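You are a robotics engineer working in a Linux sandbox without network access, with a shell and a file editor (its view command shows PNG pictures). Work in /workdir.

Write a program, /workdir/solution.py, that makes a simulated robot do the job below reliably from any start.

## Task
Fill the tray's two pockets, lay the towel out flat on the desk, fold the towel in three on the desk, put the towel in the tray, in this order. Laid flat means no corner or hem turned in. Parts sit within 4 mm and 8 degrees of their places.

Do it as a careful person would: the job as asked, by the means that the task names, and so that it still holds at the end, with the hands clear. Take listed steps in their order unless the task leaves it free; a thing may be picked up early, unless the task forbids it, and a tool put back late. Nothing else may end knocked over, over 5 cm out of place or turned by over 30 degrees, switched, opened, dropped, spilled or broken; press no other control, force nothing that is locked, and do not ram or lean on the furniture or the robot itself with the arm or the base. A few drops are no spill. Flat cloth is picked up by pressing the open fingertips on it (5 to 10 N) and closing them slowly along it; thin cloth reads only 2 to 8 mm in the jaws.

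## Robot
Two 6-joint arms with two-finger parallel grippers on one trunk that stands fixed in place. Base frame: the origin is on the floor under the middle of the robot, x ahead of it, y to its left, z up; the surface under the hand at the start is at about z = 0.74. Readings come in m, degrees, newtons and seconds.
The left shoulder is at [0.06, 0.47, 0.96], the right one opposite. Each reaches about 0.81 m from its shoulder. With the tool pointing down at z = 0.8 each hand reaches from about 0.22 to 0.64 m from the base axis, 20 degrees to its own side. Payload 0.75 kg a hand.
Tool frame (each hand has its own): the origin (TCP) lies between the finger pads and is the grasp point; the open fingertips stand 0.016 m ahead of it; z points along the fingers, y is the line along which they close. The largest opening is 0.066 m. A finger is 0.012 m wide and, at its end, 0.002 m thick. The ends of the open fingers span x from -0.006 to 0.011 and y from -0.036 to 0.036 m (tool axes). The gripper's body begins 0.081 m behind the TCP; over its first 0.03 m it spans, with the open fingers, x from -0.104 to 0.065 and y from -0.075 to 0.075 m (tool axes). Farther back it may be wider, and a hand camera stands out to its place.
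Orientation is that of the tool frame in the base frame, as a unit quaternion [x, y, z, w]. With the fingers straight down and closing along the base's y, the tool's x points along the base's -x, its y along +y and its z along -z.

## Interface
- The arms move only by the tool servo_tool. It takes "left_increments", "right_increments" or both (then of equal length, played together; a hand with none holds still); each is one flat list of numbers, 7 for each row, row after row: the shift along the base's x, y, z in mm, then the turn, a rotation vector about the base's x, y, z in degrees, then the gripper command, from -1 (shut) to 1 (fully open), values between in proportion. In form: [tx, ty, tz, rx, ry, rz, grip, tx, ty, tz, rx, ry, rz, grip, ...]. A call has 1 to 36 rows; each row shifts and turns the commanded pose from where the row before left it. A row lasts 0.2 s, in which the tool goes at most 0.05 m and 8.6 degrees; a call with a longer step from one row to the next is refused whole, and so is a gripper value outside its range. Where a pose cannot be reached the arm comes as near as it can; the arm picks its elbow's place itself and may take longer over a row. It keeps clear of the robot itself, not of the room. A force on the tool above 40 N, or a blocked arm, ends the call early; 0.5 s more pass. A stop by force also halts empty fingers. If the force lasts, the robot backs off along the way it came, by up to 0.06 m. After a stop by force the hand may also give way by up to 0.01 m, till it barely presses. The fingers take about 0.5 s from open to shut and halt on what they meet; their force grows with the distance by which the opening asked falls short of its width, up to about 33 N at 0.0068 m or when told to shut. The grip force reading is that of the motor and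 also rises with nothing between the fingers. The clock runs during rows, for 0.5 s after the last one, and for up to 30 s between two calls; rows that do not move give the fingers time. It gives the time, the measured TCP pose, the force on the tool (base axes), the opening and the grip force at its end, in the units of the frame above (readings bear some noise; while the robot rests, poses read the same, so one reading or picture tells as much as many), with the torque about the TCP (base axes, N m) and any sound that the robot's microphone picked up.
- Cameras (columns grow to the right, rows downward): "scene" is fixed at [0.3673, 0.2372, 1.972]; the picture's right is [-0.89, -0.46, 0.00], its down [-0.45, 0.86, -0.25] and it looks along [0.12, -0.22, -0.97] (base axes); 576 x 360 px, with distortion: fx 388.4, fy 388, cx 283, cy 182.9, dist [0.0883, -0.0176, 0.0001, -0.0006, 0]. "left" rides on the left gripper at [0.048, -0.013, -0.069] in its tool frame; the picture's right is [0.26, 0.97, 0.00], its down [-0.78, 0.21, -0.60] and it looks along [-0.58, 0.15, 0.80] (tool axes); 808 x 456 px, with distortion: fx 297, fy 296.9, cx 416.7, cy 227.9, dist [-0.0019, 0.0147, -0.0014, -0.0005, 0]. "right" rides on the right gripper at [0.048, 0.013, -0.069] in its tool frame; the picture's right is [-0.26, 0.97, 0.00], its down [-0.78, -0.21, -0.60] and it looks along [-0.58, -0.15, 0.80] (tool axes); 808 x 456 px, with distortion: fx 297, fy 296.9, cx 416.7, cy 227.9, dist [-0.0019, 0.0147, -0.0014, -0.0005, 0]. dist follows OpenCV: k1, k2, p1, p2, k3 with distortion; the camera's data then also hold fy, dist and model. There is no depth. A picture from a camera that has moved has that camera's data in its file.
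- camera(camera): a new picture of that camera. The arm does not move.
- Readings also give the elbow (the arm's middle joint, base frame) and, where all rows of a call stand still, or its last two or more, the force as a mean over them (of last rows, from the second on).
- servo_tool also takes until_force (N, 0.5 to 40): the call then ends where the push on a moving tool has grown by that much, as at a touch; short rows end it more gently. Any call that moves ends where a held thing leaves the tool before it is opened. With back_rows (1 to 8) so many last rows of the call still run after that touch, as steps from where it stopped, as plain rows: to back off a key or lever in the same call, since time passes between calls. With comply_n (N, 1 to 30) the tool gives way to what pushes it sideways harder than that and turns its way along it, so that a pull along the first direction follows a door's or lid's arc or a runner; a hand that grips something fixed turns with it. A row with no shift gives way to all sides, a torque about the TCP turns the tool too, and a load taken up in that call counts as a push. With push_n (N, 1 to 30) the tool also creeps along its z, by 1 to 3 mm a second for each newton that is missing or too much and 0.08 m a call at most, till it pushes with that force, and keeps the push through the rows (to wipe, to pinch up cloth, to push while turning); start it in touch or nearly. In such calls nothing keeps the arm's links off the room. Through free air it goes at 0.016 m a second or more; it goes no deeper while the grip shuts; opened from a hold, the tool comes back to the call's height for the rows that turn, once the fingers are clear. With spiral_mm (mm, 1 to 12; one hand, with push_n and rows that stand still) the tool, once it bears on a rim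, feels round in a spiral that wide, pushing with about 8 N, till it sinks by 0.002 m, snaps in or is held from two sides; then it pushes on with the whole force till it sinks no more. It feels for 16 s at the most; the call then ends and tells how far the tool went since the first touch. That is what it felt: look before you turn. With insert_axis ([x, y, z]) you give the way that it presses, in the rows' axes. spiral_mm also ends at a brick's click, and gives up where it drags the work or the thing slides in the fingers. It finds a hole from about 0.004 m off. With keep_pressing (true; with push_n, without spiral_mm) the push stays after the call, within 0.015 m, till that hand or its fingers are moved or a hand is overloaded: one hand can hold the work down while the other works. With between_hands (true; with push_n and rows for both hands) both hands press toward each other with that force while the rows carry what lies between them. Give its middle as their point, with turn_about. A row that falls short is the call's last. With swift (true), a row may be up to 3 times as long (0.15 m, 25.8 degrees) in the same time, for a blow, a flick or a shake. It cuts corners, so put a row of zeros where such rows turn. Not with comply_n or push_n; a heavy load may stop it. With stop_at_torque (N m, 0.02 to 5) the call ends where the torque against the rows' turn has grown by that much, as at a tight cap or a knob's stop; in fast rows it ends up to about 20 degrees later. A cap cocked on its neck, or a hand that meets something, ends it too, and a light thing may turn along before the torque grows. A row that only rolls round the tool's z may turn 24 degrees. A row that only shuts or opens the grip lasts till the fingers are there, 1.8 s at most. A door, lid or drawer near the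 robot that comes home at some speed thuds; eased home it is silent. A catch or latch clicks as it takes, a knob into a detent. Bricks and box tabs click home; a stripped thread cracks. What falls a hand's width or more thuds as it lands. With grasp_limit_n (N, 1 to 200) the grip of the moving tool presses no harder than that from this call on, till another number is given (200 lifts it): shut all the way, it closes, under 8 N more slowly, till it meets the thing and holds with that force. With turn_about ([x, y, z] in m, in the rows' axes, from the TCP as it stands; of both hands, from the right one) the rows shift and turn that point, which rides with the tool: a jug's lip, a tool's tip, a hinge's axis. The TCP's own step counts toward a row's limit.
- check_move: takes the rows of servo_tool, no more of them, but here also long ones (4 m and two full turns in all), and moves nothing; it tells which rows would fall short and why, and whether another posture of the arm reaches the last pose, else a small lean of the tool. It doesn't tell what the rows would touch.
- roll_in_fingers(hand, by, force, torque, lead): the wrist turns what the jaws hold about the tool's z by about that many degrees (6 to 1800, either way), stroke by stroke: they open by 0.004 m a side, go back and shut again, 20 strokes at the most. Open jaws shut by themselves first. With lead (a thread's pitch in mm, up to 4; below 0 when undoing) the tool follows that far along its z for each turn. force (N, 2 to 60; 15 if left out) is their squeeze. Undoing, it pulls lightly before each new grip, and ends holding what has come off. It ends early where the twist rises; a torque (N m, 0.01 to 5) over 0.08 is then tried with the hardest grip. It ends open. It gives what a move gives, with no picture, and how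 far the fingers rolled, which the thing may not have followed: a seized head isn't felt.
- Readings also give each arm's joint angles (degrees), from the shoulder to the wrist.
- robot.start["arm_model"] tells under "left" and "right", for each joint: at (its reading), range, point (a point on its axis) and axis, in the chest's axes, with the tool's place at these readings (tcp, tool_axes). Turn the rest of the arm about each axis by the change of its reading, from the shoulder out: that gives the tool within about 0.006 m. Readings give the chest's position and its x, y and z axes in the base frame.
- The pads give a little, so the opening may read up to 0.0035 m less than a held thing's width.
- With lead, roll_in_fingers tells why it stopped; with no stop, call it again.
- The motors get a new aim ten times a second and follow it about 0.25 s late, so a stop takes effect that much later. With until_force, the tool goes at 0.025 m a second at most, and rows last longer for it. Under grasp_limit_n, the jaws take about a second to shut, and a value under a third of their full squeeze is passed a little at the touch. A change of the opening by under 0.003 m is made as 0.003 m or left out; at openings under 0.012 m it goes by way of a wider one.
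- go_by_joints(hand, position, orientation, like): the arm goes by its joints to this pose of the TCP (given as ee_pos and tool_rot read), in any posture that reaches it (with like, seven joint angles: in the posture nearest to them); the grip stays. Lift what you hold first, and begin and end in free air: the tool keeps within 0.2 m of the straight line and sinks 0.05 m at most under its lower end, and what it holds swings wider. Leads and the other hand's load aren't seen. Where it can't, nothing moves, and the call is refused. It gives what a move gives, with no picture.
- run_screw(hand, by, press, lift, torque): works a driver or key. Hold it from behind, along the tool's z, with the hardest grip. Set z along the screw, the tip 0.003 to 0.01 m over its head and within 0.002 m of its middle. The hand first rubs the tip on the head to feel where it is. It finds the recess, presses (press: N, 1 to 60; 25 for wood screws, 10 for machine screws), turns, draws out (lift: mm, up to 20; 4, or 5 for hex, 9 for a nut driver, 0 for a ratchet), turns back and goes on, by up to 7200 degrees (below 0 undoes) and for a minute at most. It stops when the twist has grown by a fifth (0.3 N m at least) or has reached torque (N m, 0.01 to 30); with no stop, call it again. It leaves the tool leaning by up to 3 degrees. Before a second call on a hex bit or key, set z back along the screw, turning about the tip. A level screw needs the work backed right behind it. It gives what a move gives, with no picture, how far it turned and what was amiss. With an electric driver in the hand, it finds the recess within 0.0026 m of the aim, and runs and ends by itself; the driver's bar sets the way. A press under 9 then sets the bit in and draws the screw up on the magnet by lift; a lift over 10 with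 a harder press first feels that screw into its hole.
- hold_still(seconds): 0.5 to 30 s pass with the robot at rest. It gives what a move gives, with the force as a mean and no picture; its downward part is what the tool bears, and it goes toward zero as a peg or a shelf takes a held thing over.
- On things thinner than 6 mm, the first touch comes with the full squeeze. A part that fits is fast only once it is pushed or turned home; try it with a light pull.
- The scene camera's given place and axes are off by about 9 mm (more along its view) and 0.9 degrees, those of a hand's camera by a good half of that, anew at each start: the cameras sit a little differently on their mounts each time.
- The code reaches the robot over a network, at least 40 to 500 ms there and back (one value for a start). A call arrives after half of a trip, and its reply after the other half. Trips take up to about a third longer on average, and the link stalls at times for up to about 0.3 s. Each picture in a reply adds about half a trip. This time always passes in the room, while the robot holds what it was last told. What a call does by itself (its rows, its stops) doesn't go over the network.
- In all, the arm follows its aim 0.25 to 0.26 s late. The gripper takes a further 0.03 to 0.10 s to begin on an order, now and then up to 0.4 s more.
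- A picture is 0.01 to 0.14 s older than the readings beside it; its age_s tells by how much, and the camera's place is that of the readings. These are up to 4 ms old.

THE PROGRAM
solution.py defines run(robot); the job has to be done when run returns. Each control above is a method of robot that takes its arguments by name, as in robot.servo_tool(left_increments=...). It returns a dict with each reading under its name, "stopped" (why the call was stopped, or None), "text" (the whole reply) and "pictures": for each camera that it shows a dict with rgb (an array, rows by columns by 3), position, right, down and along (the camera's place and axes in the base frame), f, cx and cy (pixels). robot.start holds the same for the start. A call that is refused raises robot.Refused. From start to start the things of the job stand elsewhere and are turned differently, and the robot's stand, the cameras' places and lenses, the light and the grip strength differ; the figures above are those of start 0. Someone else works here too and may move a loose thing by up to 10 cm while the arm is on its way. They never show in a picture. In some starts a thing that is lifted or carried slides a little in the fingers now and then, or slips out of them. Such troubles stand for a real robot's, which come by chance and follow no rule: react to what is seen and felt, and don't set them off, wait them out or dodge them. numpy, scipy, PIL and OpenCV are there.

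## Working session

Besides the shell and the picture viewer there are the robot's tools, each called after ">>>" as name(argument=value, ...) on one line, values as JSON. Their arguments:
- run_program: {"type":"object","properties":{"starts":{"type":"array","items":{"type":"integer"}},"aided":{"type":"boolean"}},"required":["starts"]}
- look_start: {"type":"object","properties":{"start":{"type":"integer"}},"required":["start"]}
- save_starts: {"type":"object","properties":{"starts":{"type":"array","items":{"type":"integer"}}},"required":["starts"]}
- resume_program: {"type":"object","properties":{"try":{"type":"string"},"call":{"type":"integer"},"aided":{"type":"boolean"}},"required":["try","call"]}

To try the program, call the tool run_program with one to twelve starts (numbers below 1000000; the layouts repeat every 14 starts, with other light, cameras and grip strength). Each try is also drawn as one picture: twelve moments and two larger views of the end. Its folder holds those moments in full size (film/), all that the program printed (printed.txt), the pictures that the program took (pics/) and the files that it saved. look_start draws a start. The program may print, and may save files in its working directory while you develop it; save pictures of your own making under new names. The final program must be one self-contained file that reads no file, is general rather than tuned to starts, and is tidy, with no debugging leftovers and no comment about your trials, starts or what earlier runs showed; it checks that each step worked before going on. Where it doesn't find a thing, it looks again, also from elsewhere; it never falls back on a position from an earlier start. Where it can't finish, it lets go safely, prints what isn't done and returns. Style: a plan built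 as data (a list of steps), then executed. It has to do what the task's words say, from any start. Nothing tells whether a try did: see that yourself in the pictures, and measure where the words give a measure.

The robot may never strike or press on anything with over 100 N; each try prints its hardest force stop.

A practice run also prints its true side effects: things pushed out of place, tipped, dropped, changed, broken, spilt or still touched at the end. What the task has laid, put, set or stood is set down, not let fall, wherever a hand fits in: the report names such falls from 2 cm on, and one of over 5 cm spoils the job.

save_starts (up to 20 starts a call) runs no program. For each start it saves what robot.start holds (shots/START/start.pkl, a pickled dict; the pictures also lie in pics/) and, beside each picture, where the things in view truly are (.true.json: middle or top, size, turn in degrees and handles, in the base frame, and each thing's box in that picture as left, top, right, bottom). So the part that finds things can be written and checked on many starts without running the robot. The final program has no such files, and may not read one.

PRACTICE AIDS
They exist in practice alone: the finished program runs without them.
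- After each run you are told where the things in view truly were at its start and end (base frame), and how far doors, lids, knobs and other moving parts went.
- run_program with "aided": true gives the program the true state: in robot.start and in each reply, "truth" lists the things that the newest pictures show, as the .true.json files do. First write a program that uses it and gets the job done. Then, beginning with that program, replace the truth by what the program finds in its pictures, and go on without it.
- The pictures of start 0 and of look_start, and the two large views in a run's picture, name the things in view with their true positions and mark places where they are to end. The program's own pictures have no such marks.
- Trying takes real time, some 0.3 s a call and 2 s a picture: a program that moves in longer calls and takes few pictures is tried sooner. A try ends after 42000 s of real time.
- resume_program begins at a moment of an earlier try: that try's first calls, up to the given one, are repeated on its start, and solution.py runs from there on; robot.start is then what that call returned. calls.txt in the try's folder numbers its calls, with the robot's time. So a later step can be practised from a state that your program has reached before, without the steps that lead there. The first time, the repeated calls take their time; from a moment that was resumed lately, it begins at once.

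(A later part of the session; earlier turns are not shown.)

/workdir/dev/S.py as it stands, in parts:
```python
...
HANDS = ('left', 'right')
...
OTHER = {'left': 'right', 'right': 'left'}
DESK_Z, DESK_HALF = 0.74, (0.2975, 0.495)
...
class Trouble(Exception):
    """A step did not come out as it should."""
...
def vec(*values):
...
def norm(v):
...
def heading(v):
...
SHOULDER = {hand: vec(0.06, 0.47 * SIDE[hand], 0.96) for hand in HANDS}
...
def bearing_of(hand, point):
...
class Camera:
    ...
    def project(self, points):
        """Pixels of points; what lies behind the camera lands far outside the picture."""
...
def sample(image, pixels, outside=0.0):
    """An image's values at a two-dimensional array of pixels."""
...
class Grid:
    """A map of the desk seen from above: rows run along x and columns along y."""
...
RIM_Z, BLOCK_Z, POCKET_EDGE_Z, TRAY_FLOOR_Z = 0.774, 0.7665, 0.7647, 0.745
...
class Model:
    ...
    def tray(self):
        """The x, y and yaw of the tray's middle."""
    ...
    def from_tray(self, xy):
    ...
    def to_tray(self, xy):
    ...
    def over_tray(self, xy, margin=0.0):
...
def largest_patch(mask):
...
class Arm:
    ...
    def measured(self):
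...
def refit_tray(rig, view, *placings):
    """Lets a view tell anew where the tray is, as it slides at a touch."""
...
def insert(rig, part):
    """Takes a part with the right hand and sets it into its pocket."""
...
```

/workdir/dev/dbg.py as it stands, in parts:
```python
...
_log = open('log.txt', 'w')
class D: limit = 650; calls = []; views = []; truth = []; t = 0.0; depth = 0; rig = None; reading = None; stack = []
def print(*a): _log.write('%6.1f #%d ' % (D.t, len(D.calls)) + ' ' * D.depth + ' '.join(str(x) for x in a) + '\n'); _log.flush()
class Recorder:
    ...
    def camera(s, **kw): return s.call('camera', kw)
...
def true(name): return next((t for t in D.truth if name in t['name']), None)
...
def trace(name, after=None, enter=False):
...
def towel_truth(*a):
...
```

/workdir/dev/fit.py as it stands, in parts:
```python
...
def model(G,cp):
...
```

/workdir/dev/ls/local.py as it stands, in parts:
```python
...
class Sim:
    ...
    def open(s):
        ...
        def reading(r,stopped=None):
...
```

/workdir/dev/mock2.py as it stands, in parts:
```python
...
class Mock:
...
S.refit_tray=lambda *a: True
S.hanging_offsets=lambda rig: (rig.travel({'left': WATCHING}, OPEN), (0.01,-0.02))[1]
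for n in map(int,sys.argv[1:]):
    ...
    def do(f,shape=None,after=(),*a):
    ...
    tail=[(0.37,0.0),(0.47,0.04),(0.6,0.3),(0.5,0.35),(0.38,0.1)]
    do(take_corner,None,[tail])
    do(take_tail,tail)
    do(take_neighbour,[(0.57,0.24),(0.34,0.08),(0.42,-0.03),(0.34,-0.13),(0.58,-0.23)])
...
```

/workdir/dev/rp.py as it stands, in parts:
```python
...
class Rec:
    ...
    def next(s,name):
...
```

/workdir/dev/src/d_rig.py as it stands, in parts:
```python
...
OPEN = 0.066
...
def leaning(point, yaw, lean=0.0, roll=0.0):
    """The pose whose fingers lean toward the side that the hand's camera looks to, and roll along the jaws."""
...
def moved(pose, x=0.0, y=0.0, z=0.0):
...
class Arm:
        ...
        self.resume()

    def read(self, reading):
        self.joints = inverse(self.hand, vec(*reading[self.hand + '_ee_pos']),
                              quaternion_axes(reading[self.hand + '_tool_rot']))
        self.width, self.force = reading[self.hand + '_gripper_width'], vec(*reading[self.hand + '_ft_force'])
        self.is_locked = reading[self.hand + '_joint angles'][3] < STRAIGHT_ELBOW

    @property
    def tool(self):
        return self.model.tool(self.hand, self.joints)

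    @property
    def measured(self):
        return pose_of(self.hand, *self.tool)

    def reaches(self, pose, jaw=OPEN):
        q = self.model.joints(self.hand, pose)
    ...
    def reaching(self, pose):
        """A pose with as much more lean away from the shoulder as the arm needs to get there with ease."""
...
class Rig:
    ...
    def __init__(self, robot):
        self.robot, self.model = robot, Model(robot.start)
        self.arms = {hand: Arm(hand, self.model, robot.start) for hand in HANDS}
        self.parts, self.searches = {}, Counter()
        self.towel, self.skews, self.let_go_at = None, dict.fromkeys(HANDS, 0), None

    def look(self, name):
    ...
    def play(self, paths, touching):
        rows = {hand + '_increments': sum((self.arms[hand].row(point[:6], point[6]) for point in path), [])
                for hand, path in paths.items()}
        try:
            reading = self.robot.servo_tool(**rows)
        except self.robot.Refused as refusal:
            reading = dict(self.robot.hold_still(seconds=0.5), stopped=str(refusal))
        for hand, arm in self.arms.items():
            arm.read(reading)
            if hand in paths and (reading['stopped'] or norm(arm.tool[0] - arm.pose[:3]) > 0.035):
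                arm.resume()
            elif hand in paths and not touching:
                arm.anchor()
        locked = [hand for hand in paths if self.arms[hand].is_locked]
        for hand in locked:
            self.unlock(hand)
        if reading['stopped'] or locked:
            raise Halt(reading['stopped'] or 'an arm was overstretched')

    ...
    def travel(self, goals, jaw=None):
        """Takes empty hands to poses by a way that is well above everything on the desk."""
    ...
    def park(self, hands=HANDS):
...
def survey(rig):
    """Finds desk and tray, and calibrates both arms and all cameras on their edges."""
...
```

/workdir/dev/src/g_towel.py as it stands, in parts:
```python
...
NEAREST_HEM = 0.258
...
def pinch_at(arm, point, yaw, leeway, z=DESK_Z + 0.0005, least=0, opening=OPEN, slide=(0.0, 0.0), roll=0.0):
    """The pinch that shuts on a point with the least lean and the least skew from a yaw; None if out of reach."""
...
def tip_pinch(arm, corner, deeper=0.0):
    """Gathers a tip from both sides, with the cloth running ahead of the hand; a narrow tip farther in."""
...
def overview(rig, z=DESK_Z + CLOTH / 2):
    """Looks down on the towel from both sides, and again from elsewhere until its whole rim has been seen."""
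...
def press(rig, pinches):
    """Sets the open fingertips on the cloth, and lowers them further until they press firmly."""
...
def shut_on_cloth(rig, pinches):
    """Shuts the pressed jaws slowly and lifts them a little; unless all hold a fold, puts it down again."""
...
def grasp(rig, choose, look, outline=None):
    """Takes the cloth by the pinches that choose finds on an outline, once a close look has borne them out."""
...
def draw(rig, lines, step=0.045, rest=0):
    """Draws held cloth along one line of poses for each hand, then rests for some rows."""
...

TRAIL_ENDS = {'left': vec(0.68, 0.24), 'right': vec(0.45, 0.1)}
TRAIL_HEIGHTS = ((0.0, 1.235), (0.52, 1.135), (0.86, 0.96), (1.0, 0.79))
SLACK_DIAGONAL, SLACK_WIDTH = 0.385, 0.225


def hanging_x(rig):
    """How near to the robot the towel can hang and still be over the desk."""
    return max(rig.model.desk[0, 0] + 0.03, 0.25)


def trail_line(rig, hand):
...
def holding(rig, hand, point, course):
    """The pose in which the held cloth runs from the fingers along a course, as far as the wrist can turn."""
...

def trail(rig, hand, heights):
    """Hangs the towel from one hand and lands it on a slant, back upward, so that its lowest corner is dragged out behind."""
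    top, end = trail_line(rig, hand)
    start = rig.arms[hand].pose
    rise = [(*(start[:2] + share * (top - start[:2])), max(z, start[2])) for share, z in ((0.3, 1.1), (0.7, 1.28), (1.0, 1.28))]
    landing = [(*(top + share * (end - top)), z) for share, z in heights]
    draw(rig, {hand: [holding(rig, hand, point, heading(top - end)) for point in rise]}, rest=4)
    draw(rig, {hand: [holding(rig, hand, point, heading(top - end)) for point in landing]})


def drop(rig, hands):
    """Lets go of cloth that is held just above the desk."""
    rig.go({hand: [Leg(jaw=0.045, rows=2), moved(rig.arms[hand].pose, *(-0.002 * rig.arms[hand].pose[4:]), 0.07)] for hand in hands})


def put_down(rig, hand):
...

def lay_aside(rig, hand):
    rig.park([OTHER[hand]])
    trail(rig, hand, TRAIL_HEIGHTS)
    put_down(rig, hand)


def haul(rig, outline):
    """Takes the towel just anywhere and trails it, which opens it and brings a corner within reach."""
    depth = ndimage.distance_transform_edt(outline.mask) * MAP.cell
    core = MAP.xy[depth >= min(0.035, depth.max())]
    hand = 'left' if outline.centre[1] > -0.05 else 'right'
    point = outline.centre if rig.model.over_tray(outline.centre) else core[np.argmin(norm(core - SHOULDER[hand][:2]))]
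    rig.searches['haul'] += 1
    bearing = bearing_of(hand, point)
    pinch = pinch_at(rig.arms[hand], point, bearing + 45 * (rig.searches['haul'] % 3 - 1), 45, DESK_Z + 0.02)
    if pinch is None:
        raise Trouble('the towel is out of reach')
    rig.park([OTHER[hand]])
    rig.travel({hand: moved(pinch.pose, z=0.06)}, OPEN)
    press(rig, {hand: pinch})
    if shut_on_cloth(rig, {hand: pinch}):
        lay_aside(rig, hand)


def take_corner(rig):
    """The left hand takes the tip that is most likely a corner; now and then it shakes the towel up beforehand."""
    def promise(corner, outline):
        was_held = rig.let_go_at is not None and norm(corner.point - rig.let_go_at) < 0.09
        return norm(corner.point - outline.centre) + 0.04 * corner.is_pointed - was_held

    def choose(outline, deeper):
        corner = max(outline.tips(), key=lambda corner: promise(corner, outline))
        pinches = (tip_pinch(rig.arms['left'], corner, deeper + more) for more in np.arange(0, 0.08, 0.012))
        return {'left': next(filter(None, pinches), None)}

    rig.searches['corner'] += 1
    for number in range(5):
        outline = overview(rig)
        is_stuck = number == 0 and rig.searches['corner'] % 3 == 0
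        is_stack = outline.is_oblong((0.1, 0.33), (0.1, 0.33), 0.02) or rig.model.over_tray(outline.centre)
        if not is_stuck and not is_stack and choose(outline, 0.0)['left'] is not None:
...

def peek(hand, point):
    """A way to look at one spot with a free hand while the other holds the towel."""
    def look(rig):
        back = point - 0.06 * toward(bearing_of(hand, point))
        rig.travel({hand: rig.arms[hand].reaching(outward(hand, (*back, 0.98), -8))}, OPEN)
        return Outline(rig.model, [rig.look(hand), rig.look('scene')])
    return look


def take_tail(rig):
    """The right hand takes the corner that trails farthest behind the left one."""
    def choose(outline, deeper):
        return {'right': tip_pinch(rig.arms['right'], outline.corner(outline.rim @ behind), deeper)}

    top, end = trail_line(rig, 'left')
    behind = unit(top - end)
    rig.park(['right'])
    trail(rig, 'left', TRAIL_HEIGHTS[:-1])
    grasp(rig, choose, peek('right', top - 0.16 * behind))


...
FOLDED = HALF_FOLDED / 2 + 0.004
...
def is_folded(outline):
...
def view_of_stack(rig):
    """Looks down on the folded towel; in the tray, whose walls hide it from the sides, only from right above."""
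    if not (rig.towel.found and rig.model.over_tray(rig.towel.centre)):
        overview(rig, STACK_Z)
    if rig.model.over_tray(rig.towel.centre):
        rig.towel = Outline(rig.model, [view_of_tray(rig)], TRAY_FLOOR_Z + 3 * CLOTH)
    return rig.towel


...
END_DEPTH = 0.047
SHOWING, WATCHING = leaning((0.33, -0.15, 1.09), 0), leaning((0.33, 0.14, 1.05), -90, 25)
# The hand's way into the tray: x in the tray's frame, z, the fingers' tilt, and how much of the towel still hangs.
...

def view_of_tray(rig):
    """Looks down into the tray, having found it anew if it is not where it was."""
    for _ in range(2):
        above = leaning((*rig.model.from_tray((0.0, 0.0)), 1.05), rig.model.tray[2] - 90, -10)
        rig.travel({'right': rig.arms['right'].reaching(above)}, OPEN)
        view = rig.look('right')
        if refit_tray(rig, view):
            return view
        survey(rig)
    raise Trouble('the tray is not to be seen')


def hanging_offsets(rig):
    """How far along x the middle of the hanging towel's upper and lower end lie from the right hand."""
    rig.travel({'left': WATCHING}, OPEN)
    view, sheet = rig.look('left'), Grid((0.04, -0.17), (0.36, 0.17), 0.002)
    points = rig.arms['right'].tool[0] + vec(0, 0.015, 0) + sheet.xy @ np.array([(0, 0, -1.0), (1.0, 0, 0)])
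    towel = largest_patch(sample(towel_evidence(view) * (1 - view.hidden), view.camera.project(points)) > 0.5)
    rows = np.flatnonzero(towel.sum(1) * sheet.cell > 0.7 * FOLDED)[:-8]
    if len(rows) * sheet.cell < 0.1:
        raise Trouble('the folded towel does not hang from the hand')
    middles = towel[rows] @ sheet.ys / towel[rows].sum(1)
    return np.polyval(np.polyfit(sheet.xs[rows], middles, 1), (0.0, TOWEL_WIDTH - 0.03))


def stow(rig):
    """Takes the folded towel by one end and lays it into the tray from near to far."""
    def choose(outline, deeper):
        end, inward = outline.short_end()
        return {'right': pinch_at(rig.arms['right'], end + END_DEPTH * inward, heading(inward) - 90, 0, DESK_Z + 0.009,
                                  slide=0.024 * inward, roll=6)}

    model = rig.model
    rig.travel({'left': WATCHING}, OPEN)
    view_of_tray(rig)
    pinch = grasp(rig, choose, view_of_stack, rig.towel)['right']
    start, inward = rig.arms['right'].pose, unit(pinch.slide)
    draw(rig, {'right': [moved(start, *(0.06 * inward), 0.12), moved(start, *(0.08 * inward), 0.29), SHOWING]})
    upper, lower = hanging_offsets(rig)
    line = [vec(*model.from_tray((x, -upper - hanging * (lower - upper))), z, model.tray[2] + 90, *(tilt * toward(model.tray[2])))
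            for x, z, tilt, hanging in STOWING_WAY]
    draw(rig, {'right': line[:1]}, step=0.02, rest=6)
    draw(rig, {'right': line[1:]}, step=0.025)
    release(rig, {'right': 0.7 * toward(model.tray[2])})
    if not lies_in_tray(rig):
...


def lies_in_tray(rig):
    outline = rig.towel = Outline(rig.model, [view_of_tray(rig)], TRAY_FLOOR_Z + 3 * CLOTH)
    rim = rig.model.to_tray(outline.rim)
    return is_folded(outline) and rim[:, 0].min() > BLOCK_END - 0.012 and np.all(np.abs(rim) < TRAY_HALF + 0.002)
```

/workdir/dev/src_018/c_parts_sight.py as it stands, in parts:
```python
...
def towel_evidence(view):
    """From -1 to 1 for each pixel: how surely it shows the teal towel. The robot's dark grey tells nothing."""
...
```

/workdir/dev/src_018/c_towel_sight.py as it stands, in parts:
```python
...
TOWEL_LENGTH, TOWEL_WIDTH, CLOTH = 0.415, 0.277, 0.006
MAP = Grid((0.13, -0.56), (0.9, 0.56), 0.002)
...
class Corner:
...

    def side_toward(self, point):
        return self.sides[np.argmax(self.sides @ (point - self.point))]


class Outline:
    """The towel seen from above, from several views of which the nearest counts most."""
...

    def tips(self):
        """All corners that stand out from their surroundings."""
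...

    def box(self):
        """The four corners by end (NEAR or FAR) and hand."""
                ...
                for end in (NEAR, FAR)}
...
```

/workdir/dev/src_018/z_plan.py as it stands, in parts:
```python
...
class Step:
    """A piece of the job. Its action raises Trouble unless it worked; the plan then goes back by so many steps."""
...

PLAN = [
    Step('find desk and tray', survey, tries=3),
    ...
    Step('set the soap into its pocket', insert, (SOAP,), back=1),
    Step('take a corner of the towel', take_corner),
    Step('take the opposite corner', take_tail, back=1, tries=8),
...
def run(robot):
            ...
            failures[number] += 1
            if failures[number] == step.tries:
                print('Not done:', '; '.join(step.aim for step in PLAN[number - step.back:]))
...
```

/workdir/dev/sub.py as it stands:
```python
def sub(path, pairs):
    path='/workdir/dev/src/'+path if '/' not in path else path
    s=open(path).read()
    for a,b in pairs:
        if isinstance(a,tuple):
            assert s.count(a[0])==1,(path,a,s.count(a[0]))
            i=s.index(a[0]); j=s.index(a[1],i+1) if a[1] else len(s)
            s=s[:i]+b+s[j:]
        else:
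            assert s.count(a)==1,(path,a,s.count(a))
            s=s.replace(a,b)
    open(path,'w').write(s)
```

```bash
cd /workdir; cat > dev/ed19.py <<'E'
import sys; sys.path.insert(0,'/workdir/dev')
from sub import sub
sub('g_towel.py',[
(("TRAIL_ENDS = {","def hanging_x(rig):"),'''TRAIL_ENDS = {'left': vec(0.68, 0.24), 'right': vec(0.45, 0.1)}
# Along the trail: the share of its way, and how much of the hanging towel has come down on the desk by then.
TRAIL = ((0.0, -0.02), (0.52, 0.08), (0.86, 0.255), (1.0, 0.5))
CORNER_HANG, FULL_HANG = 0.43, 0.475
SLACK_DIAGONAL, SLACK_WIDTH = 0.385, 0.225
WATCHING = {'left': leaning((0.33, 0.14, 1.05), -90, 25), 'right': leaning((0.34, -0.42, 0.9), 95, 50)}
SHEET = Grid((0.04, -0.17), (0.54, 0.17), 0.002)


'''),
(("def trail(rig, hand, heights):","def drop(rig, hands):"),'''def silhouette(rig, hand):
    """What hangs from a hand, as the other one's camera sees it: rows run downward and columns along x."""
    view = rig.look(OTHER[hand])
    points = rig.arms[hand].tool[0] + vec(0, 0.015, 0) + SHEET.xy @ np.array([(0, 0, -1.0), (1.0, 0, 0)])
    return largest_patch(sample(towel_evidence(view) * (1 - view.hidden), view.camera.project(points)) > 0.5)


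def hoist(rig, hand):
    """Lifts the towel until it hangs free from one hand."""
    top, end = trail_line(rig, hand)
    start = rig.arms[hand].pose
    rise = [(*(start[:2] + share * (top - start[:2])), max(z, start[2])) for share, z in ((0.3, 1.1), (0.7, 1.28), (1.0, 1.28))]
    draw(rig, {hand: [holding(rig, hand, point, heading(top - end)) for point in rise]}, rest=4)


def trail(rig, hand, stages):
    """Lands the hanging towel on a slant, back upward, so that its lowest corner is dragged out behind."""
    top, end = trail_line(rig, hand)
    landing = [(*(top + share * (end - top)), DESK_Z + max(rig.hang - landed, 0.05)) for share, landed in stages]
    draw(rig, {hand: [holding(rig, hand, point, heading(top - end)) for point in landing]})


'''),
(("def lay_aside(rig, hand):","def peek(hand, point):"),'''def lay_aside(rig, hand):
    rig.park([OTHER[hand]])
    hoist(rig, hand)
    trail(rig, hand, TRAIL)
    put_down(rig, hand)


def take_body(rig, hand, outline, aim):
    """Takes the towel well within its rim, as near to a point as the hand gets."""
    depth = ndimage.distance_transform_edt(outline.mask) * MAP.cell
    core = MAP.xy[depth >= min(0.03, depth.max())]
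    core = core[np.argsort(norm(core - aim) + (norm(core - SHOULDER[hand][:2]) > 0.64) + (core[:, 0] < NEAREST_HEM))]
    for number, point in enumerate(core[:1200:400]):
        pinch = pinch_at(rig.arms[hand], point, bearing_of(hand, point) + 30 * number, 45, DESK_Z + 0.02, opening=0.05)
        if pinch is not None:
            rig.travel({hand: moved(pinch.pose, z=0.06)}, OPEN)
            press(rig, {hand: pinch})
            if shut_on_cloth(rig, {hand: pinch}):
                return
    raise Trouble('the fingers get no hold of the towel')


def fetch(rig, outline):
    """The right hand brings the towel from its own side of the desk to the middle."""
    rig.park(['left'])
    take_body(rig, 'right', outline, outline.centre)
    pose = rig.arms['right'].pose
    draw(rig, {'right': [moved(pose, z=1.2 - pose[2])]})
    rig.hang = TOWEL_WIDTH
    lay_aside(rig, 'right')
    rig.let_go_at = None


def take_corner(rig):
    """The left hand takes the tip that stands out most; only from a true corner does the towel hang at full length.

    A towel that hangs shorter is trailed, which drags a true corner out for the next try. Now and
    then the hand takes the towel just anywhere, which shakes out folds that keep the corners hidden.
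    """
    def choose(outline, deeper):
        corner = outline.corner(outline.rim @ (tip - origin))
        pinches = (tip_pinch(rig.arms['left'], corner, deeper + more) for more in (0, 0.012, 0.024))
        return {'left': next(filter(None, pinches), None)}

    rig.searches['corner'] += 1
    outline = overview(rig)
    if rig.model.over_tray(outline.centre) or outline.centre[1] < -0.15:
        fetch(rig, outline)
        outline = overview(rig)
    origin = outline.centre if rig.let_go_at is None else rig.let_go_at
    tip = outline.rim[np.argmax(norm(outline.rim - origin))]
    rig.travel({'right': WATCHING['right']}, OPEN)
    if rig.searches['corner'] % 4 == 0:
        take_body(rig, 'left', outline, rig.model.random.choice(outline.rim))
    elif choose(outline, 0.0)['left'] is None:
        take_body(rig, 'left', outline, tip)
    else:
        grasp(rig, choose, overview, outline)
    rig.travel({'right': WATCHING['right']}, OPEN)
    hoist(rig, 'left')
    rig.hang = min(SHEET.xs[silhouette(rig, 'left').any(1)].max(initial=TOWEL_WIDTH), FULL_HANG)
    if rig.hang < CORNER_HANG:
        raise Trouble('the towel hangs too short for that')
    rig.searches['corner'] = 0


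'''),
("""    rig.park(['right'])
    trail(rig, 'left', TRAIL_HEIGHTS[:-1])
""","""    trail(rig, 'left', TRAIL[:-1])
"""),
("""        rig.towel = Outline(rig.model, [view_of_tray(rig)], TRAY_FLOOR_Z + 3 * CLOTH)
    return rig.towel
""","""        look_into_tray(rig)
    return rig.towel
"""),
("SHOWING, WATCHING = leaning((0.33, -0.15, 1.09), 0), leaning((0.33, 0.14, 1.05), -90, 25)","SHOWING = leaning((0.33, -0.15, 1.09), 0)"),
(("def view_of_tray(rig):","def stow(rig):"),'''def view_of_tray(rig, y=0.0, lean=-10):
    """Looks down into the tray, having found it anew if it is not where it was."""
    for _ in range(2):
        above = leaning((*rig.model.from_tray((0.0, y)), 1.05), rig.model.tray[2] - 90, lean)
        rig.travel({'right': rig.arms['right'].reaching(above)}, OPEN)
        view = rig.look('right')
        if refit_tray(rig, view):
            return view
        survey(rig)
    raise Trouble('the tray is not to be seen')


def look_into_tray(rig):
    rig.towel = Outline(rig.model, [view_of_tray(rig), view_of_tray(rig, 0.04, -20)], TRAY_FLOOR_Z + 3 * CLOTH)


def hanging_offsets(rig):
    """How far along x the middle of the hanging towel's upper and lower end lie from the right hand."""
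    rig.travel({'left': WATCHING['left']}, OPEN)
    towel = silhouette(rig, 'right')
    rows = np.flatnonzero(towel.sum(1) * SHEET.cell > 0.7 * FOLDED)[:-8]
    if not 0.1 < len(rows) * SHEET.cell < TOWEL_WIDTH + 0.02:
        raise Trouble('the towel does not hang folded from the hand')
    middles = towel[rows] @ SHEET.ys / towel[rows].sum(1)
    return np.polyval(np.polyfit(SHEET.xs[rows], middles, 1), (0.0, TOWEL_WIDTH - 0.03))


'''),
("    rig.travel({'left': WATCHING}, OPEN)\n    view_of_tray(rig)","    rig.travel({'left': WATCHING['left']}, OPEN)\n    view_of_tray(rig)"),
("""    outline = rig.towel = Outline(rig.model, [view_of_tray(rig)], TRAY_FLOOR_Z + 3 * CLOTH)
    rim = rig.model.to_tray(outline.rim)
    return is_folded(outline) and""","""    look_into_tray(rig)
    rim = rig.model.to_tray(rig.towel.rim)
    return is_folded(rig.towel) and"""),
])
sub('c_towel_sight.py',[(("    @property\n    def is_pointed","    def side_toward"),""),(("    def tips(self):","    def box(self):"),"")])
sub('d_rig.py',[("        self.towel, self.skews, self.let_go_at = None, dict.fromkeys(HANDS, 0), None\n","        self.towel, self.skews, self.let_go_at, self.hang = None, dict.fromkeys(HANDS, 0), None, TOWEL_LENGTH\n        self.time = robot.start['time']\n"),
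("        for hand, arm in self.arms.items():\n            arm.read(reading)\n            if hand in paths and (","        self.time = reading['time']\n        for hand, arm in self.arms.items():\n            arm.read(reading)\n            if hand in paths and (")])
sub('z_plan.py',[("    Step('take a corner of the towel', take_corner),","    Step('take a corner of the towel', take_corner, tries=25),"),
("            if failures[number] == step.tries:","            if failures[number] == step.tries or rig.time > PATIENCE:"),
("PLAN = [","PATIENCE = 1800.0  # seconds after which a step that fails is not tried again\nPLAN = [")])
E
python3 dev/ed19.py; grep -n "TRAIL_HEIGHTS\|WATCHING\|haul" dev/src/*.py dev/dbg.py; sed -n 1,60p dev/src/c_parts_sight.py
```

```text
dev/src/g_towel.py:182:WATCHING = {'left': leaning((0.33, 0.14, 1.05), -90, 25), 'right': leaning((0.34, -0.42, 0.9), 95, 50)}
dev/src/g_towel.py:286:    rig.travel({'right': WATCHING['right']}, OPEN)
dev/src/g_towel.py:293:    rig.travel({'right': WATCHING['right']}, OPEN)
dev/src/g_towel.py:496:    rig.travel({'left': WATCHING['left']}, OPEN)
dev/src/g_towel.py:513:    rig.travel({'left': WATCHING['left']}, OPEN)
dev/dbg.py:119:for n in ('take_corner', 'take_tail', 'take_neighbour', 'spread', 'flatten', 'fold_near_third', 'fold_far_third', 'check_folds', 'stow', 'haul', 'lay_aside', 'lay_away', 'lay_toward'): trace(n, enter=True)


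# ---------------------------------------------------------------- seeing the parts

def ramp(values, zero, one):
    return np.clip((values - zero) / (one - zero), -1, 1)


def channels(view, blur=0.8):
    return np.moveaxis(cv2.GaussianBlur(view.rgb, (0, 0), blur), -1, 0)


def towel_evidence(view):
    """From -1 to 1 for each pixel: how surely it shows the teal towel. The robot's dark grey tells nothing."""
    red, green, blue = channels(view, 0.5)
    teal = (green + blue - 1.7 * red) / (red + green + blue + 40)
    return np.clip((teal - 0.04) / 0.12, 0, 1) * (red < 170) + np.clip((teal + 0.04) / 0.12, -1, 0) * (red > 50)


def soap_evidence(view, model):
    red, green, blue = channels(view)
    return [ramp((green - blue) / (red + green + blue + 30), 0.235, 0.285)]


def jar_evidence(view, model):
    """The evidence for the jar's body and that for its lid, whose copper is told from the desk's wood alone."""
    red, green, blue = channels(view, 1.0)
    total = red + green + blue + 20
    grey = np.minimum(ramp(blue / total, 0.218, 0.235), ramp(red, 45, 60))
    copper = np.minimum(ramp((2 * green - red - 1.36 * blue) / total, -0.047, -0.059), ramp(red, 45, 60))
    rows, columns = np.mgrid[:red.shape[0]:4, :red.shape[1]:4]
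    floor, rim, platform = (view.camera.ground(np.c_[columns.ravel(), rows.ravel()] + 1.5, z)
                            for z in (DESK_Z, RIM_Z, PLATFORM_Z))
    tray = model.over_tray(floor, 0.004) | model.over_tray(rim, 0.004)
    desk = model.on_desk(floor) & (platform[:, 0] > PLATFORM_END + 0.005) & ~tray
    tray, desk = (cv2.resize(mask.reshape(rows.shape).astype(np.float32), red.shape[::-1]) > 0.5 for mask in (tray, desk))
    either = np.maximum(grey, copper)
    body = np.select([desk, tray], [np.maximum(grey, 0.8 * copper), grey], np.minimum(either, 0))
    lid = np.select([desk, tray], [either, np.maximum(grey, 0) * ramp(red, 215, 235)], np.minimum(either, 0))
    towel, soap = cv2.dilate(towel_evidence(view), np.ones((5, 5))) > 0.5, soap_evidence(view, model)[0] > 0
    return [np.select([towel, soap], [-1, -0.2], layer) for layer in (body, lid)]


def rings(*profile):
    return np.array([(*(radius * toward(angle)), z) for radius, z in profile for angle in range(0, 360, 12)])


def rounded_box(half, radius):
    ball = unit(np.mgrid[:3, :3, :3].reshape(3, -1).T[1:])
    signs = 2 * np.mgrid[:2, :2, :2].reshape(3, -1).T - 1
    return (signs[:, None] * (half - radius + radius * ball)).reshape(-1, 3)


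@dataclass(eq=False)
class Part:
    """A convex part whose own z is up when it stands as it should.

    Its layers are the points of the whole and of a cap on it; evidence gives a picture for each.
    """
    name: str
```

```bash
cd /workdir; cat > dev/ed19b.py <<'E'
import sys; sys.path.insert(0,'/workdir/dev')
from sub import sub
sub('g_towel.py',[
("""        return {'left': next(filter(None, pinches), None)}

    rig.searches['corner'] += 1
    outline = overview(rig)
""","""        return {'left': next(filter(None, pinches), None)}

    def look(rig):
        overview(rig)
        rig.travel({'right': WATCHING['right']}, OPEN)
        return rig.towel

    rig.searches['corner'] += 1
    outline = look(rig)
"""),
("""        fetch(rig, outline)
        outline = overview(rig)
""","""        fetch(rig, outline)
        outline = look(rig)
"""),
("""    rig.travel({'right': WATCHING['right']}, OPEN)
    if rig.searches['corner'] % 4""","""    if rig.searches['corner'] % 4"""),
("""        grasp(rig, choose, overview, outline)
    rig.travel({'right': WATCHING['right']}, OPEN)
    hoist""","""        grasp(rig, choose, look, outline)
    hoist"""),
])
sub('/workdir/dev/mock2.py',[("S.hanging_offsets=lambda rig: (rig.travel({'left': WATCHING}, OPEN), (0.01,-0.02))[1]","""HANG=[0.47]
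S.silhouette=lambda rig,hand: (SHEET.xy[...,0]<(HANG[0] if hand=='left' else 0.25))&(np.abs(SHEET.xy[...,1]-0.01)<0.075)"""),
("    do(take_corner,None,[tail])\n    do(lay_aside,None,(),'left')","""    HANG[0]=0.3; do(take_corner,None,[tail]); do(free_hands,None,[tail])
    for k in range(3): do(take_corner,None,[tail]); do(free_hands,None,[tail])
    HANG[0]=0.47""")])
sub('/workdir/dev/dbg.py',[("'haul', 'lay_aside'","'fetch', 'take_body', 'lay_aside'")])
E
python3 dev/ed19b.py
cat > dev/x4.py <<'E'
_draw = draw
def draw(rig, lines, step=0.045, rest=0):
    _draw(rig, lines, step, rest)
    if D.stack[-1:] == ['take_neighbour'] and rest:
        rig.look('scene'); print('held at', {h: (a.measured[:3].round(3).tolist(), a.width) for h, a in rig.arms.items()}, towel_truth())
def sil_text(r, rig, hand):
    cv2.imwrite('s%03d_%s.png' % (len(D.calls), hand), 255 * r.astype(np.uint8)); t = true('towel'); p = rig.arms[hand].tool[0]
    return 'L %.3f w %.1f hand %s ' % (SHEET.xs[r.any(1)].max(initial=0), 1000 * rig.arms[hand].width, p) + (t and 'corners-hand %s' % (np.array(t['own_corners']) - p).round(3).tolist() or '')
trace('silhouette', sil_text)
trace('hanging_offsets'); trace('stretch', lambda r, rig: 'asked %.3f F %s %s w %.1f %.1f' % (rig.arms['left'].pose[1] - rig.arms['right'].pose[1], rig.arms['left'].force, rig.arms['right'].force, 1000 * rig.arms['left'].width, 1000 * rig.arms['right'].width))
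trace('lies_in_tray', lambda r, rig: 'rim %s %s TRUE %s' % (rig.model.to_tray(rig.towel.rim).min(0), rig.model.to_tray(rig.towel.rim).max(0), (np.array(true('towel')['corners'])[:, :2] - true('gift tray')['centre'][:2]).round(3).tolist()) if true('towel') and rig.towel.found else '')
E
python3 dev/mk.py dbg.py && time python3 dev/mock2.py 0 2 4
```

```text
 call 3 take_corner/take_body/travel left {'reach': array([  0.646,   0.215,   0.898, -23.266,  16.385,  -6.899])}
g ok 25 s, cpu 1.0
g ok 15 s, cpu 0.9
g TROUBLE the towel offers no hold where one is needed
g ok 10 s, cpu 0.1
 call 29 flatten/lay_toward/draw left {'limit': array([ 26.,  39.,  49.,  44.,  18., -97.])}
 call 29 flatten/lay_toward/draw right {'limit': array([ 26.,  39.,  49.,  44.,  18., -97.])}
g ok 26 s, cpu 2.0
g ok 18 s, cpu 1.3
g ok 14 s, cpu 0.6
g TROUBLE the folds are askew
g TROUBLE the towel does not lie neatly within the tray
g TROUBLE the towel hangs too short for that
g ok 18 s, cpu 0.1
g TROUBLE the towel hangs too short for that
g ok 18 s, cpu 0.1
g TROUBLE the towel hangs too short for that
g ok 18 s, cpu 0.1
g TROUBLE the towel hangs too short for that
g ok 18 s, cpu 0.1
g ok 25 s, cpu 1.5
g ok 33 s, cpu 1.0
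g ok 15 s, cpu 0.7
g ok 23 s, cpu 1.0
g ok 12 s, cpu 0.1
 call 32 flatten/lay_toward/draw left {'limit': array([ 26.,  39.,  49.,  44.,  18., -97.])}
 call 32 flatten/lay_toward/draw right {'limit': array([ 26.,  39.,  49.,  44.,  18., -97.])}
g ok 25 s, cpu 1.8
g ok 18 s, cpu 1.4
g ok 14 s, cpu 0.6
g TROUBLE the folds are askew
g TROUBLE the towel does not lie neatly within the tray
g TROUBLE the towel hangs too short for that
g ok 18 s, cpu 0.1
g TROUBLE the towel hangs too short for that
g ok 18 s, cpu 0.0
g TROUBLE the towel hangs too short for that
g ok 18 s, cpu 0.0
g TROUBLE the towel hangs too short for that
g ok 18 s, cpu 0.1
g ok 26 s, cpu 2.0
g ok 22 s, cpu 0.9
g ok 15 s, cpu 0.6
g ok 23 s, cpu 0.8
g ok 12 s, cpu 0.1
 call 31 flatten/lay_toward/draw left {'limit': array([ 26.,  39.,  48.,  44.,  18., -97.])}
 call 31 flatten/lay_toward/draw right {'limit': array([ 26.,  39.,  48.,  44.,  18., -97.])}
g ok 25 s, cpu 2.0
g ok 18 s, cpu 1.5
g ok 14 s, cpu 0.7
g TROUBLE the folds are askew
g TROUBLE the towel does not lie neatly within the tray
g TROUBLE the towel hangs too short for that
g ok 18 s, cpu 0.1
g TROUBLE the towel hangs too short for that
g ok 18 s, cpu 0.1
g TROUBLE the towel hangs too short for that
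g ok 18 s, cpu 0.0
g TROUBLE the towel hangs too short for that
g ok 18 s, cpu 0.1
g ok 26 s, cpu 1.4
real	0m43.684s
user	0m52.467s
sys	0m6.527s
```

```bash
cd /workdir; python3 - <<'E'
import sys; sys.path.insert(0,'/workdir/dev')
from sub import sub
sub('g_towel.py',[("rig.travel({hand: moved(pinch.pose, z=0.06)}, OPEN)","rig.travel({hand: rig.arms[hand].reaching(moved(pinch.pose, z=0.13))}, OPEN)")])
sub('/workdir/dev/dbg.py',[("limit = 650","limit = 750")])
E
python3 dev/mk.py dbg.py && python3 dev/mock2.py 0 | head -3; python3 dev/mk.py dbg.py x4.py; cp -r dev/src dev/src_019; python3 -c "import ast;ast.parse(open('solution.py').read())"; python3 -m pyflakes solution.py 2>/dev/null | head
```

```text
g ok 25 s, cpu 1.1
g ok 15 s, cpu 1.0
g TROUBLE the towel offers no hold where one is needed
```

>>> run_program(starts=[81,82,83,84,85,87,88,89,93,94,97,98], aided=true)

```text
start 81: the program ran to its end; ended at 401 s after 197 calls; force stops 0; side effects: none; picture: runs/019_start81/film.png
truly, at the start (base frame, m): bath salts jar middle [0.365, 0.293, 0.773], turned -128.0 degrees; wrapped soap middle [0.313, 0.433, 0.765], turned -126.0 degrees; towel middle [0.551, 0.338, 0.759], its own corners [[0.571, 0.421, 0.743], [0.452, 0.333, 0.743], [0.64, 0.188, 0.743], [0.602, 0.444, 0.758]], 34% lying open; desk top [0.499, 0.01, 0.74], turned -90.0 degrees; tray top [0.478, -0.335, 0.745], turned -90.0 degrees; gift tray middle [0.445, -0.335, 0.757], turned -90.0 degrees
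truly, at the end (base frame, m): bath salts jar middle [0.284, -0.285, 0.778], turned -166.0 degrees; wrapped soap middle [0.283, -0.373, 0.77], turned 90.0 degrees; towel middle [0.493, -0.317, 0.755], its own corners [[0.633, -0.267, 0.755], [0.358, -0.273, 0.759], [0.36, -0.403, 0.759], [0.63, -0.398, 0.754]], 37% lying open; desk top [0.499, 0.01, 0.74], turned -90.0 degrees; tray top [0.478, -0.335, 0.745], turned -90.0 degrees; gift tray middle [0.445, -0.335, 0.757], turned -90.0 degrees

start 82: the program ran to its end; ended at 752 s after 353 calls; force stops 0; side effects: none; picture: runs/019_start82/film.png
truly, at the start (base frame, m): bath salts jar middle [0.39, 0.45, 0.773], turned 153.0 degrees; wrapped soap middle [0.309, 0.41, 0.765], turned 48.0 degrees; towel middle [0.478, 0.272, 0.758], its own corners [[0.472, 0.342, 0.743], [0.384, 0.241, 0.743], [0.595, 0.148, 0.743], [0.504, 0.384, 0.76]], 32% lying open; desk top [0.499, 0.01, 0.74], turned -90.0 degrees; tray top [0.478, -0.335, 0.745], turned -90.0 degrees; gift tray middle [0.445, -0.335, 0.757], turned -90.0 degrees
truly, at the end (base frame, m): bath salts jar middle [0.285, -0.287, 0.778], turned 112.0 degrees; wrapped soap middle [0.283, -0.373, 0.77], turned -90.0 degrees; towel middle [0.502, -0.329, 0.755], its own corners [[0.362, -0.393, 0.772], [0.635, -0.404, 0.768], [0.636, -0.279, 0.763], [0.363, -0.276, 0.756]], 35% lying open; desk top [0.499, 0.01, 0.74], turned -90.0 degrees; tray top [0.478, -0.335, 0.745], turned -90.0 degrees; gift tray middle [0.445, -0.335, 0.757], turned -90.0 degrees

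start 83: the program ran to its end; ended at 478 s after 233 calls; force stops 0; side effects: none; picture: runs/019_start83/film.png
truly, at the start (base frame, m): bath salts jar middle [0.398, 0.288, 0.773], turned 5.0 degrees; wrapped soap middle [0.344, 0.398, 0.765], turned 31.0 degrees; towel middle [0.648, 0.272, 0.759], its own corners [[0.644, 0.341, 0.743], [0.547, 0.254, 0.743], [0.753, 0.139, 0.743], [0.678, 0.385, 0.743]], 33% lying open; desk top [0.549, -0.04, 0.74], turned -90.0 degrees; tray top [0.528, -0.385, 0.745], turned -90.0 degrees
truly, at the end (base frame, m): bath salts jar middle [0.336, -0.336, 0.778], turned -37.0 degrees; wrapped soap middle [0.334, -0.423, 0.77], turned -90.0 degrees; towel middle [0.515, -0.364, 0.756], its own corners [[0.373, -0.369, 0.753], [0.638, -0.311, 0.754], [0.644, -0.441, 0.764], [0.368, -0.415, 0.77]], 34% lying open; desk top [0.549, -0.04, 0.74], turned -90.0 degrees; tray top [0.528, -0.385, 0.745], turned -90.0 degrees; gift tray middle [0.495, -0.385, 0.757], turned -90.0 degrees

start 84: the program ran to its end; ended at 577 s after 299 calls; force stops 0; side effects: none; picture: runs/019_start84/film.png
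truly, at the start (base frame, m): bath salts jar middle [0.303, 0.163, 0.773], turned 178.0 degrees; wrapped soap middle [0.385, 0.344, 0.765], turned -104.0 degrees; towel middle [0.63, 0.278, 0.761], its own corners [[0.619, 0.344, 0.743], [0.543, 0.234, 0.743], [0.751, 0.171, 0.743], [0.646, 0.396, 0.76]], 29% lying open; desk top [0.549, -0.04, 0.74], turned -90.0 degrees; tray top [0.528, -0.385, 0.745], turned -90.0 degrees
truly, at the end (base frame, m): bath salts jar middle [0.335, -0.338, 0.778], turned 147.0 degrees; wrapped soap middle [0.334, -0.422, 0.77], turned -90.0 degrees; towel middle [0.524, -0.384, 0.755], its own corners [[0.661, -0.33, 0.753], [0.391, -0.351, 0.754], [0.382, -0.464, 0.748], [0.657, -0.456, 0.749]], 36% lying open; desk top [0.549, -0.04, 0.74], turned -90.0 degrees; tray top [0.528, -0.385, 0.745], turned -90.0 degrees; gift tray middle [0.495, -0.385, 0.757], turned -90.0 degrees

start 85: the program ran to its end; ended at 463 s after 254 calls; force stops 1, the hardest at 53 N; side effects: none; picture: runs/019_start85/film.png
truly, at the start (base frame, m): bath salts jar middle [0.286, 0.282, 0.773], turned -143.0 degrees; wrapped soap middle [0.426, 0.446, 0.765], turned 98.0 degrees; towel middle [0.536, 0.324, 0.759], its own corners [[0.538, 0.388, 0.743], [0.437, 0.311, 0.743], [0.636, 0.196, 0.743], [0.548, 0.436, 0.765]], 30% lying open; desk top [0.499, 0.01, 0.74], turned -90.0 degrees; tray top [0.478, -0.335, 0.745], turned -90.0 degrees; gift tray middle [0.445, -0.335, 0.757], turned -90.0 degrees
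truly, at the end (base frame, m): bath salts jar middle [0.285, -0.286, 0.778], turned -179.0 degrees; wrapped soap middle [0.283, -0.373, 0.77], turned 90.0 degrees; towel middle [0.494, -0.331, 0.755], its own corners [[0.622, -0.278, 0.757], [0.363, -0.266, 0.757], [0.344, -0.397, 0.76], [0.621, -0.408, 0.766]], 37% lying open; desk top [0.499, 0.01, 0.74], turned -90.0 degrees; tray top [0.478, -0.335, 0.745], turned -90.0 degrees; gift tray middle [0.445, -0.335, 0.757], turned -90.0 degrees

start 87: the program ran to its end; ended at 753 s after 372 calls; force stops 0; side effects: gt towel is still touched; picture: runs/019_start87/film.png
truly, at the start (base frame, m): bath salts jar middle [0.403, 0.402, 0.773], turned -59.0 degrees; wrapped soap middle [0.3, 0.389, 0.765], turned -1.0 degrees; towel middle [0.549, 0.274, 0.759], its own corners [[0.556, 0.348, 0.743], [0.448, 0.266, 0.743], [0.645, 0.129, 0.743], [0.597, 0.386, 0.757]], 33% lying open; desk top [0.499, 0.01, 0.74], turned -90.0 degrees; tray top [0.478, -0.335, 0.745], turned -90.0 degrees; gift tray middle [0.445, -0.335, 0.757], turned -90.0 degrees
truly, at the end (base frame, m): bath salts jar middle [0.285, -0.287, 0.778], turned -118.0 degrees; wrapped soap middle [0.283, -0.373, 0.77], turned -90.0 degrees; towel middle [0.651, 0.23, 0.762], its own corners [[0.644, 0.235, 0.742], [0.538, 0.163, 0.762], [0.652, 0.238, 0.742], [0.569, 0.088, 0.75]], 26% lying open; desk top [0.499, 0.01, 0.74], turned -90.0 degrees; tray top [0.478, -0.335, 0.745], turned -90.0 degrees; gift tray middle [0.445, -0.335, 0.757], turned -90.0 degrees

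start 88: the program ran to its end; ended at 440 s after 243 calls; force stops 0; side effects: none; picture: runs/019_start88/film.png
truly, at the start (base frame, m): bath salts jar middle [0.334, 0.278, 0.773], turned 91.0 degrees; wrapped soap middle [0.284, 0.439, 0.765], turned 98.0 degrees; towel middle [0.552, 0.306, 0.76], its own corners [[0.52, 0.36, 0.743], [0.475, 0.242, 0.743], [0.687, 0.297, 0.743], [0.484, 0.371, 0.745]], 27% lying open; desk top [0.499, 0.01, 0.74], turned -90.0 degrees; tray top [0.478, -0.335, 0.745], turned -90.0 degrees; gift tray middle [0.445, -0.335, 0.757], turned -90.0 degrees
truly, at the end (base frame, m): bath salts jar middle [0.283, -0.286, 0.778], turned 59.0 degrees; wrapped soap middle [0.283, -0.373, 0.77], turned 90.0 degrees; towel middle [0.492, -0.328, 0.754], its own corners [[0.634, -0.277, 0.753], [0.359, -0.279, 0.762], [0.366, -0.426, 0.754], [0.636, -0.389, 0.765]], 39% lying open; desk top [0.499, 0.01, 0.74], turned -90.0 degrees; tray top [0.478, -0.335, 0.745], turned -90.0 degrees; gift tray middle [0.445, -0.335, 0.757], turned -90.0 degrees

start 89: the program ran to its end; ended at 753 s after 395 calls; force stops 0; side effects: none; picture: runs/019_start89/film.png
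truly, at the start (base frame, m): bath salts jar middle [0.365, 0.287, 0.773], turned -162.0 degrees; wrapped soap middle [0.285, 0.41, 0.765], turned 167.0 degrees; towel middle [0.555, 0.273, 0.758], its own corners [[0.51, 0.347, 0.743], [0.471, 0.211, 0.743], [0.709, 0.23, 0.743], [0.507, 0.385, 0.756]], 32% lying open; desk top [0.499, 0.01, 0.74], turned -90.0 degrees; tray top [0.478, -0.335, 0.745], turned -90.0 degrees; gift tray middle [0.445, -0.335, 0.757], turned -90.0 degrees
truly, at the end (base frame, m): bath salts jar middle [0.285, -0.286, 0.778], turned 161.0 degrees; wrapped soap middle [0.284, -0.372, 0.77], turned 89.0 degrees; towel middle [0.432, 0.078, 0.764], its own corners [[0.338, 0.036, 0.743], [0.458, 0.047, 0.749], [0.563, 0.135, 0.746], [0.359, 0.101, 0.744]], 22% lying open; desk top [0.499, 0.01, 0.74], turned -90.0 degrees; tray top [0.478, -0.335, 0.745], turned -90.0 degrees; gift tray middle [0.445, -0.335, 0.757], turned -90.0 degrees

start 93: the program ran to its end; ended at 437 s after 217 calls; force stops 0; side effects: none; picture: runs/019_start93/film.png
truly, at the start (base frame, m): bath salts jar middle [0.301, 0.316, 0.773], turned -104.0 degrees; wrapped soap middle [0.394, 0.422, 0.765], turned 32.0 degrees; towel middle [0.533, 0.283, 0.76], its own corners [[0.529, 0.35, 0.743], [0.438, 0.253, 0.743], [0.641, 0.15, 0.743], [0.583, 0.395, 0.754]], 30% lying open; desk top [0.499, 0.01, 0.74], turned -90.0 degrees; tray top [0.478, -0.335, 0.745], turned -90.0 degrees; gift tray middle [0.445, -0.335, 0.757], turned -90.0 degrees
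truly, at the end (base frame, m): bath salts jar middle [0.283, -0.286, 0.778], turned -141.0 degrees; wrapped soap middle [0.283, -0.373, 0.77], turned -90.0 degrees; towel middle [0.5, -0.328, 0.755], its own corners [[0.353, -0.4, 0.761], [0.627, -0.401, 0.759], [0.621, -0.269, 0.756], [0.364, -0.282, 0.757]], 37% lying open; desk top [0.499, 0.01, 0.74], turned -90.0 degrees; tray top [0.478, -0.335, 0.745], turned -90.0 degrees; gift tray middle [0.445, -0.335, 0.757], turned -90.0 degrees

start 94: the program ran to its end; ended at 686 s after 362 calls; force stops 0; side effects: none; picture: runs/019_start94/film.png
truly, at the start (base frame, m): bath salts jar middle [0.319, 0.304, 0.773], turned -172.0 degrees; wrapped soap middle [0.308, 0.41, 0.765], turned 52.0 degrees; towel middle [0.553, 0.315, 0.76], its own corners [[0.515, 0.391, 0.743], [0.467, 0.261, 0.743], [0.699, 0.277, 0.744], [0.489, 0.382, 0.757]], 29% lying open; desk top [0.499, 0.01, 0.74], turned -90.0 degrees; tray top [0.478, -0.335, 0.745], turned -90.0 degrees; gift tray middle [0.445, -0.335, 0.757], turned -90.0 degrees
truly, at the end (base frame, m): bath salts jar middle [0.285, -0.286, 0.778], turned 151.0 degrees; wrapped soap middle [0.284, -0.374, 0.77], turned 90.0 degrees; towel middle [0.487, -0.325, 0.755], its own corners [[0.357, -0.267, 0.754], [0.616, -0.272, 0.761], [0.606, -0.407, 0.762], [0.332, -0.374, 0.765]], 35% lying open; desk top [0.499, 0.01, 0.74], turned -90.0 degrees; tray top [0.478, -0.335, 0.745], turned -90.0 degrees; gift tray middle [0.445, -0.335, 0.757], turned -90.0 degrees

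start 97: the program ran to its end; ended at 754 s after 336 calls; force stops 0; side effects: gt towel is still touched; picture: runs/019_start97/film.png
truly, at the start (base frame, m): bath salts jar middle [0.398, 0.288, 0.773], turned 5.0 degrees; wrapped soap middle [0.344, 0.398, 0.765], turned 31.0 degrees; towel middle [0.648, 0.272, 0.759], its own corners [[0.644, 0.341, 0.743], [0.547, 0.254, 0.743], [0.753, 0.139, 0.743], [0.678, 0.385, 0.743]], 33% lying open; desk top [0.549, -0.04, 0.74], turned -90.0 degrees; tray top [0.528, -0.385, 0.745], turned -90.0 degrees; gift tray middle [0.495, -0.385, 0.757], turned -90.0 degrees
truly, at the end (base frame, m): bath salts jar middle [0.333, -0.337, 0.778], turned -36.0 degrees; wrapped soap middle [0.333, -0.423, 0.77], turned -90.0 degrees; towel middle [0.308, -0.152, 1.09], its own corners [[0.391, -0.146, 0.949], [0.246, -0.165, 0.859], [0.313, -0.207, 1.076], [0.362, -0.12, 1.259]], 13% lying open; desk top [0.549, -0.04, 0.74], turned -90.0 degrees; tray top [0.528, -0.385, 0.745], turned -90.0 degrees; gift tray middle [0.495, -0.385, 0.757], turned -90.0 degrees

start 98: the program ran to its end; ended at 751 s after 367 calls; force stops 0; side effects: none; picture: runs/019_start98/film.png
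truly, at the start (base frame, m): bath salts jar middle [0.303, 0.163, 0.773], turned 178.0 degrees; wrapped soap middle [0.385, 0.344, 0.765], turned -104.0 degrees; towel middle [0.63, 0.278, 0.761], its own corners [[0.619, 0.344, 0.743], [0.543, 0.234, 0.743], [0.751, 0.171, 0.743], [0.646, 0.396, 0.76]], 29% lying open; desk top [0.549, -0.04, 0.74], turned -90.0 degrees; tray top [0.528, -0.385, 0.745], turned -90.0 degrees
truly, at the end (base frame, m): bath salts jar middle [0.335, -0.338, 0.778], turned 159.0 degrees; wrapped soap middle [0.334, -0.425, 0.77], turned -90.0 degrees; towel middle [0.602, -0.072, 0.748], its own corners [[0.431, -0.131, 0.745], [0.662, -0.279, 0.743], [0.488, -0.024, 0.743], [0.69, 0.152, 0.746]], 55% lying open; desk top [0.549, -0.04, 0.74], turned -90.0 degrees; tray top [0.528, -0.386, 0.745], turned -90.0 degrees; gift tray middle [0.495, -0.386, 0.757], turned -90.0 degrees
```

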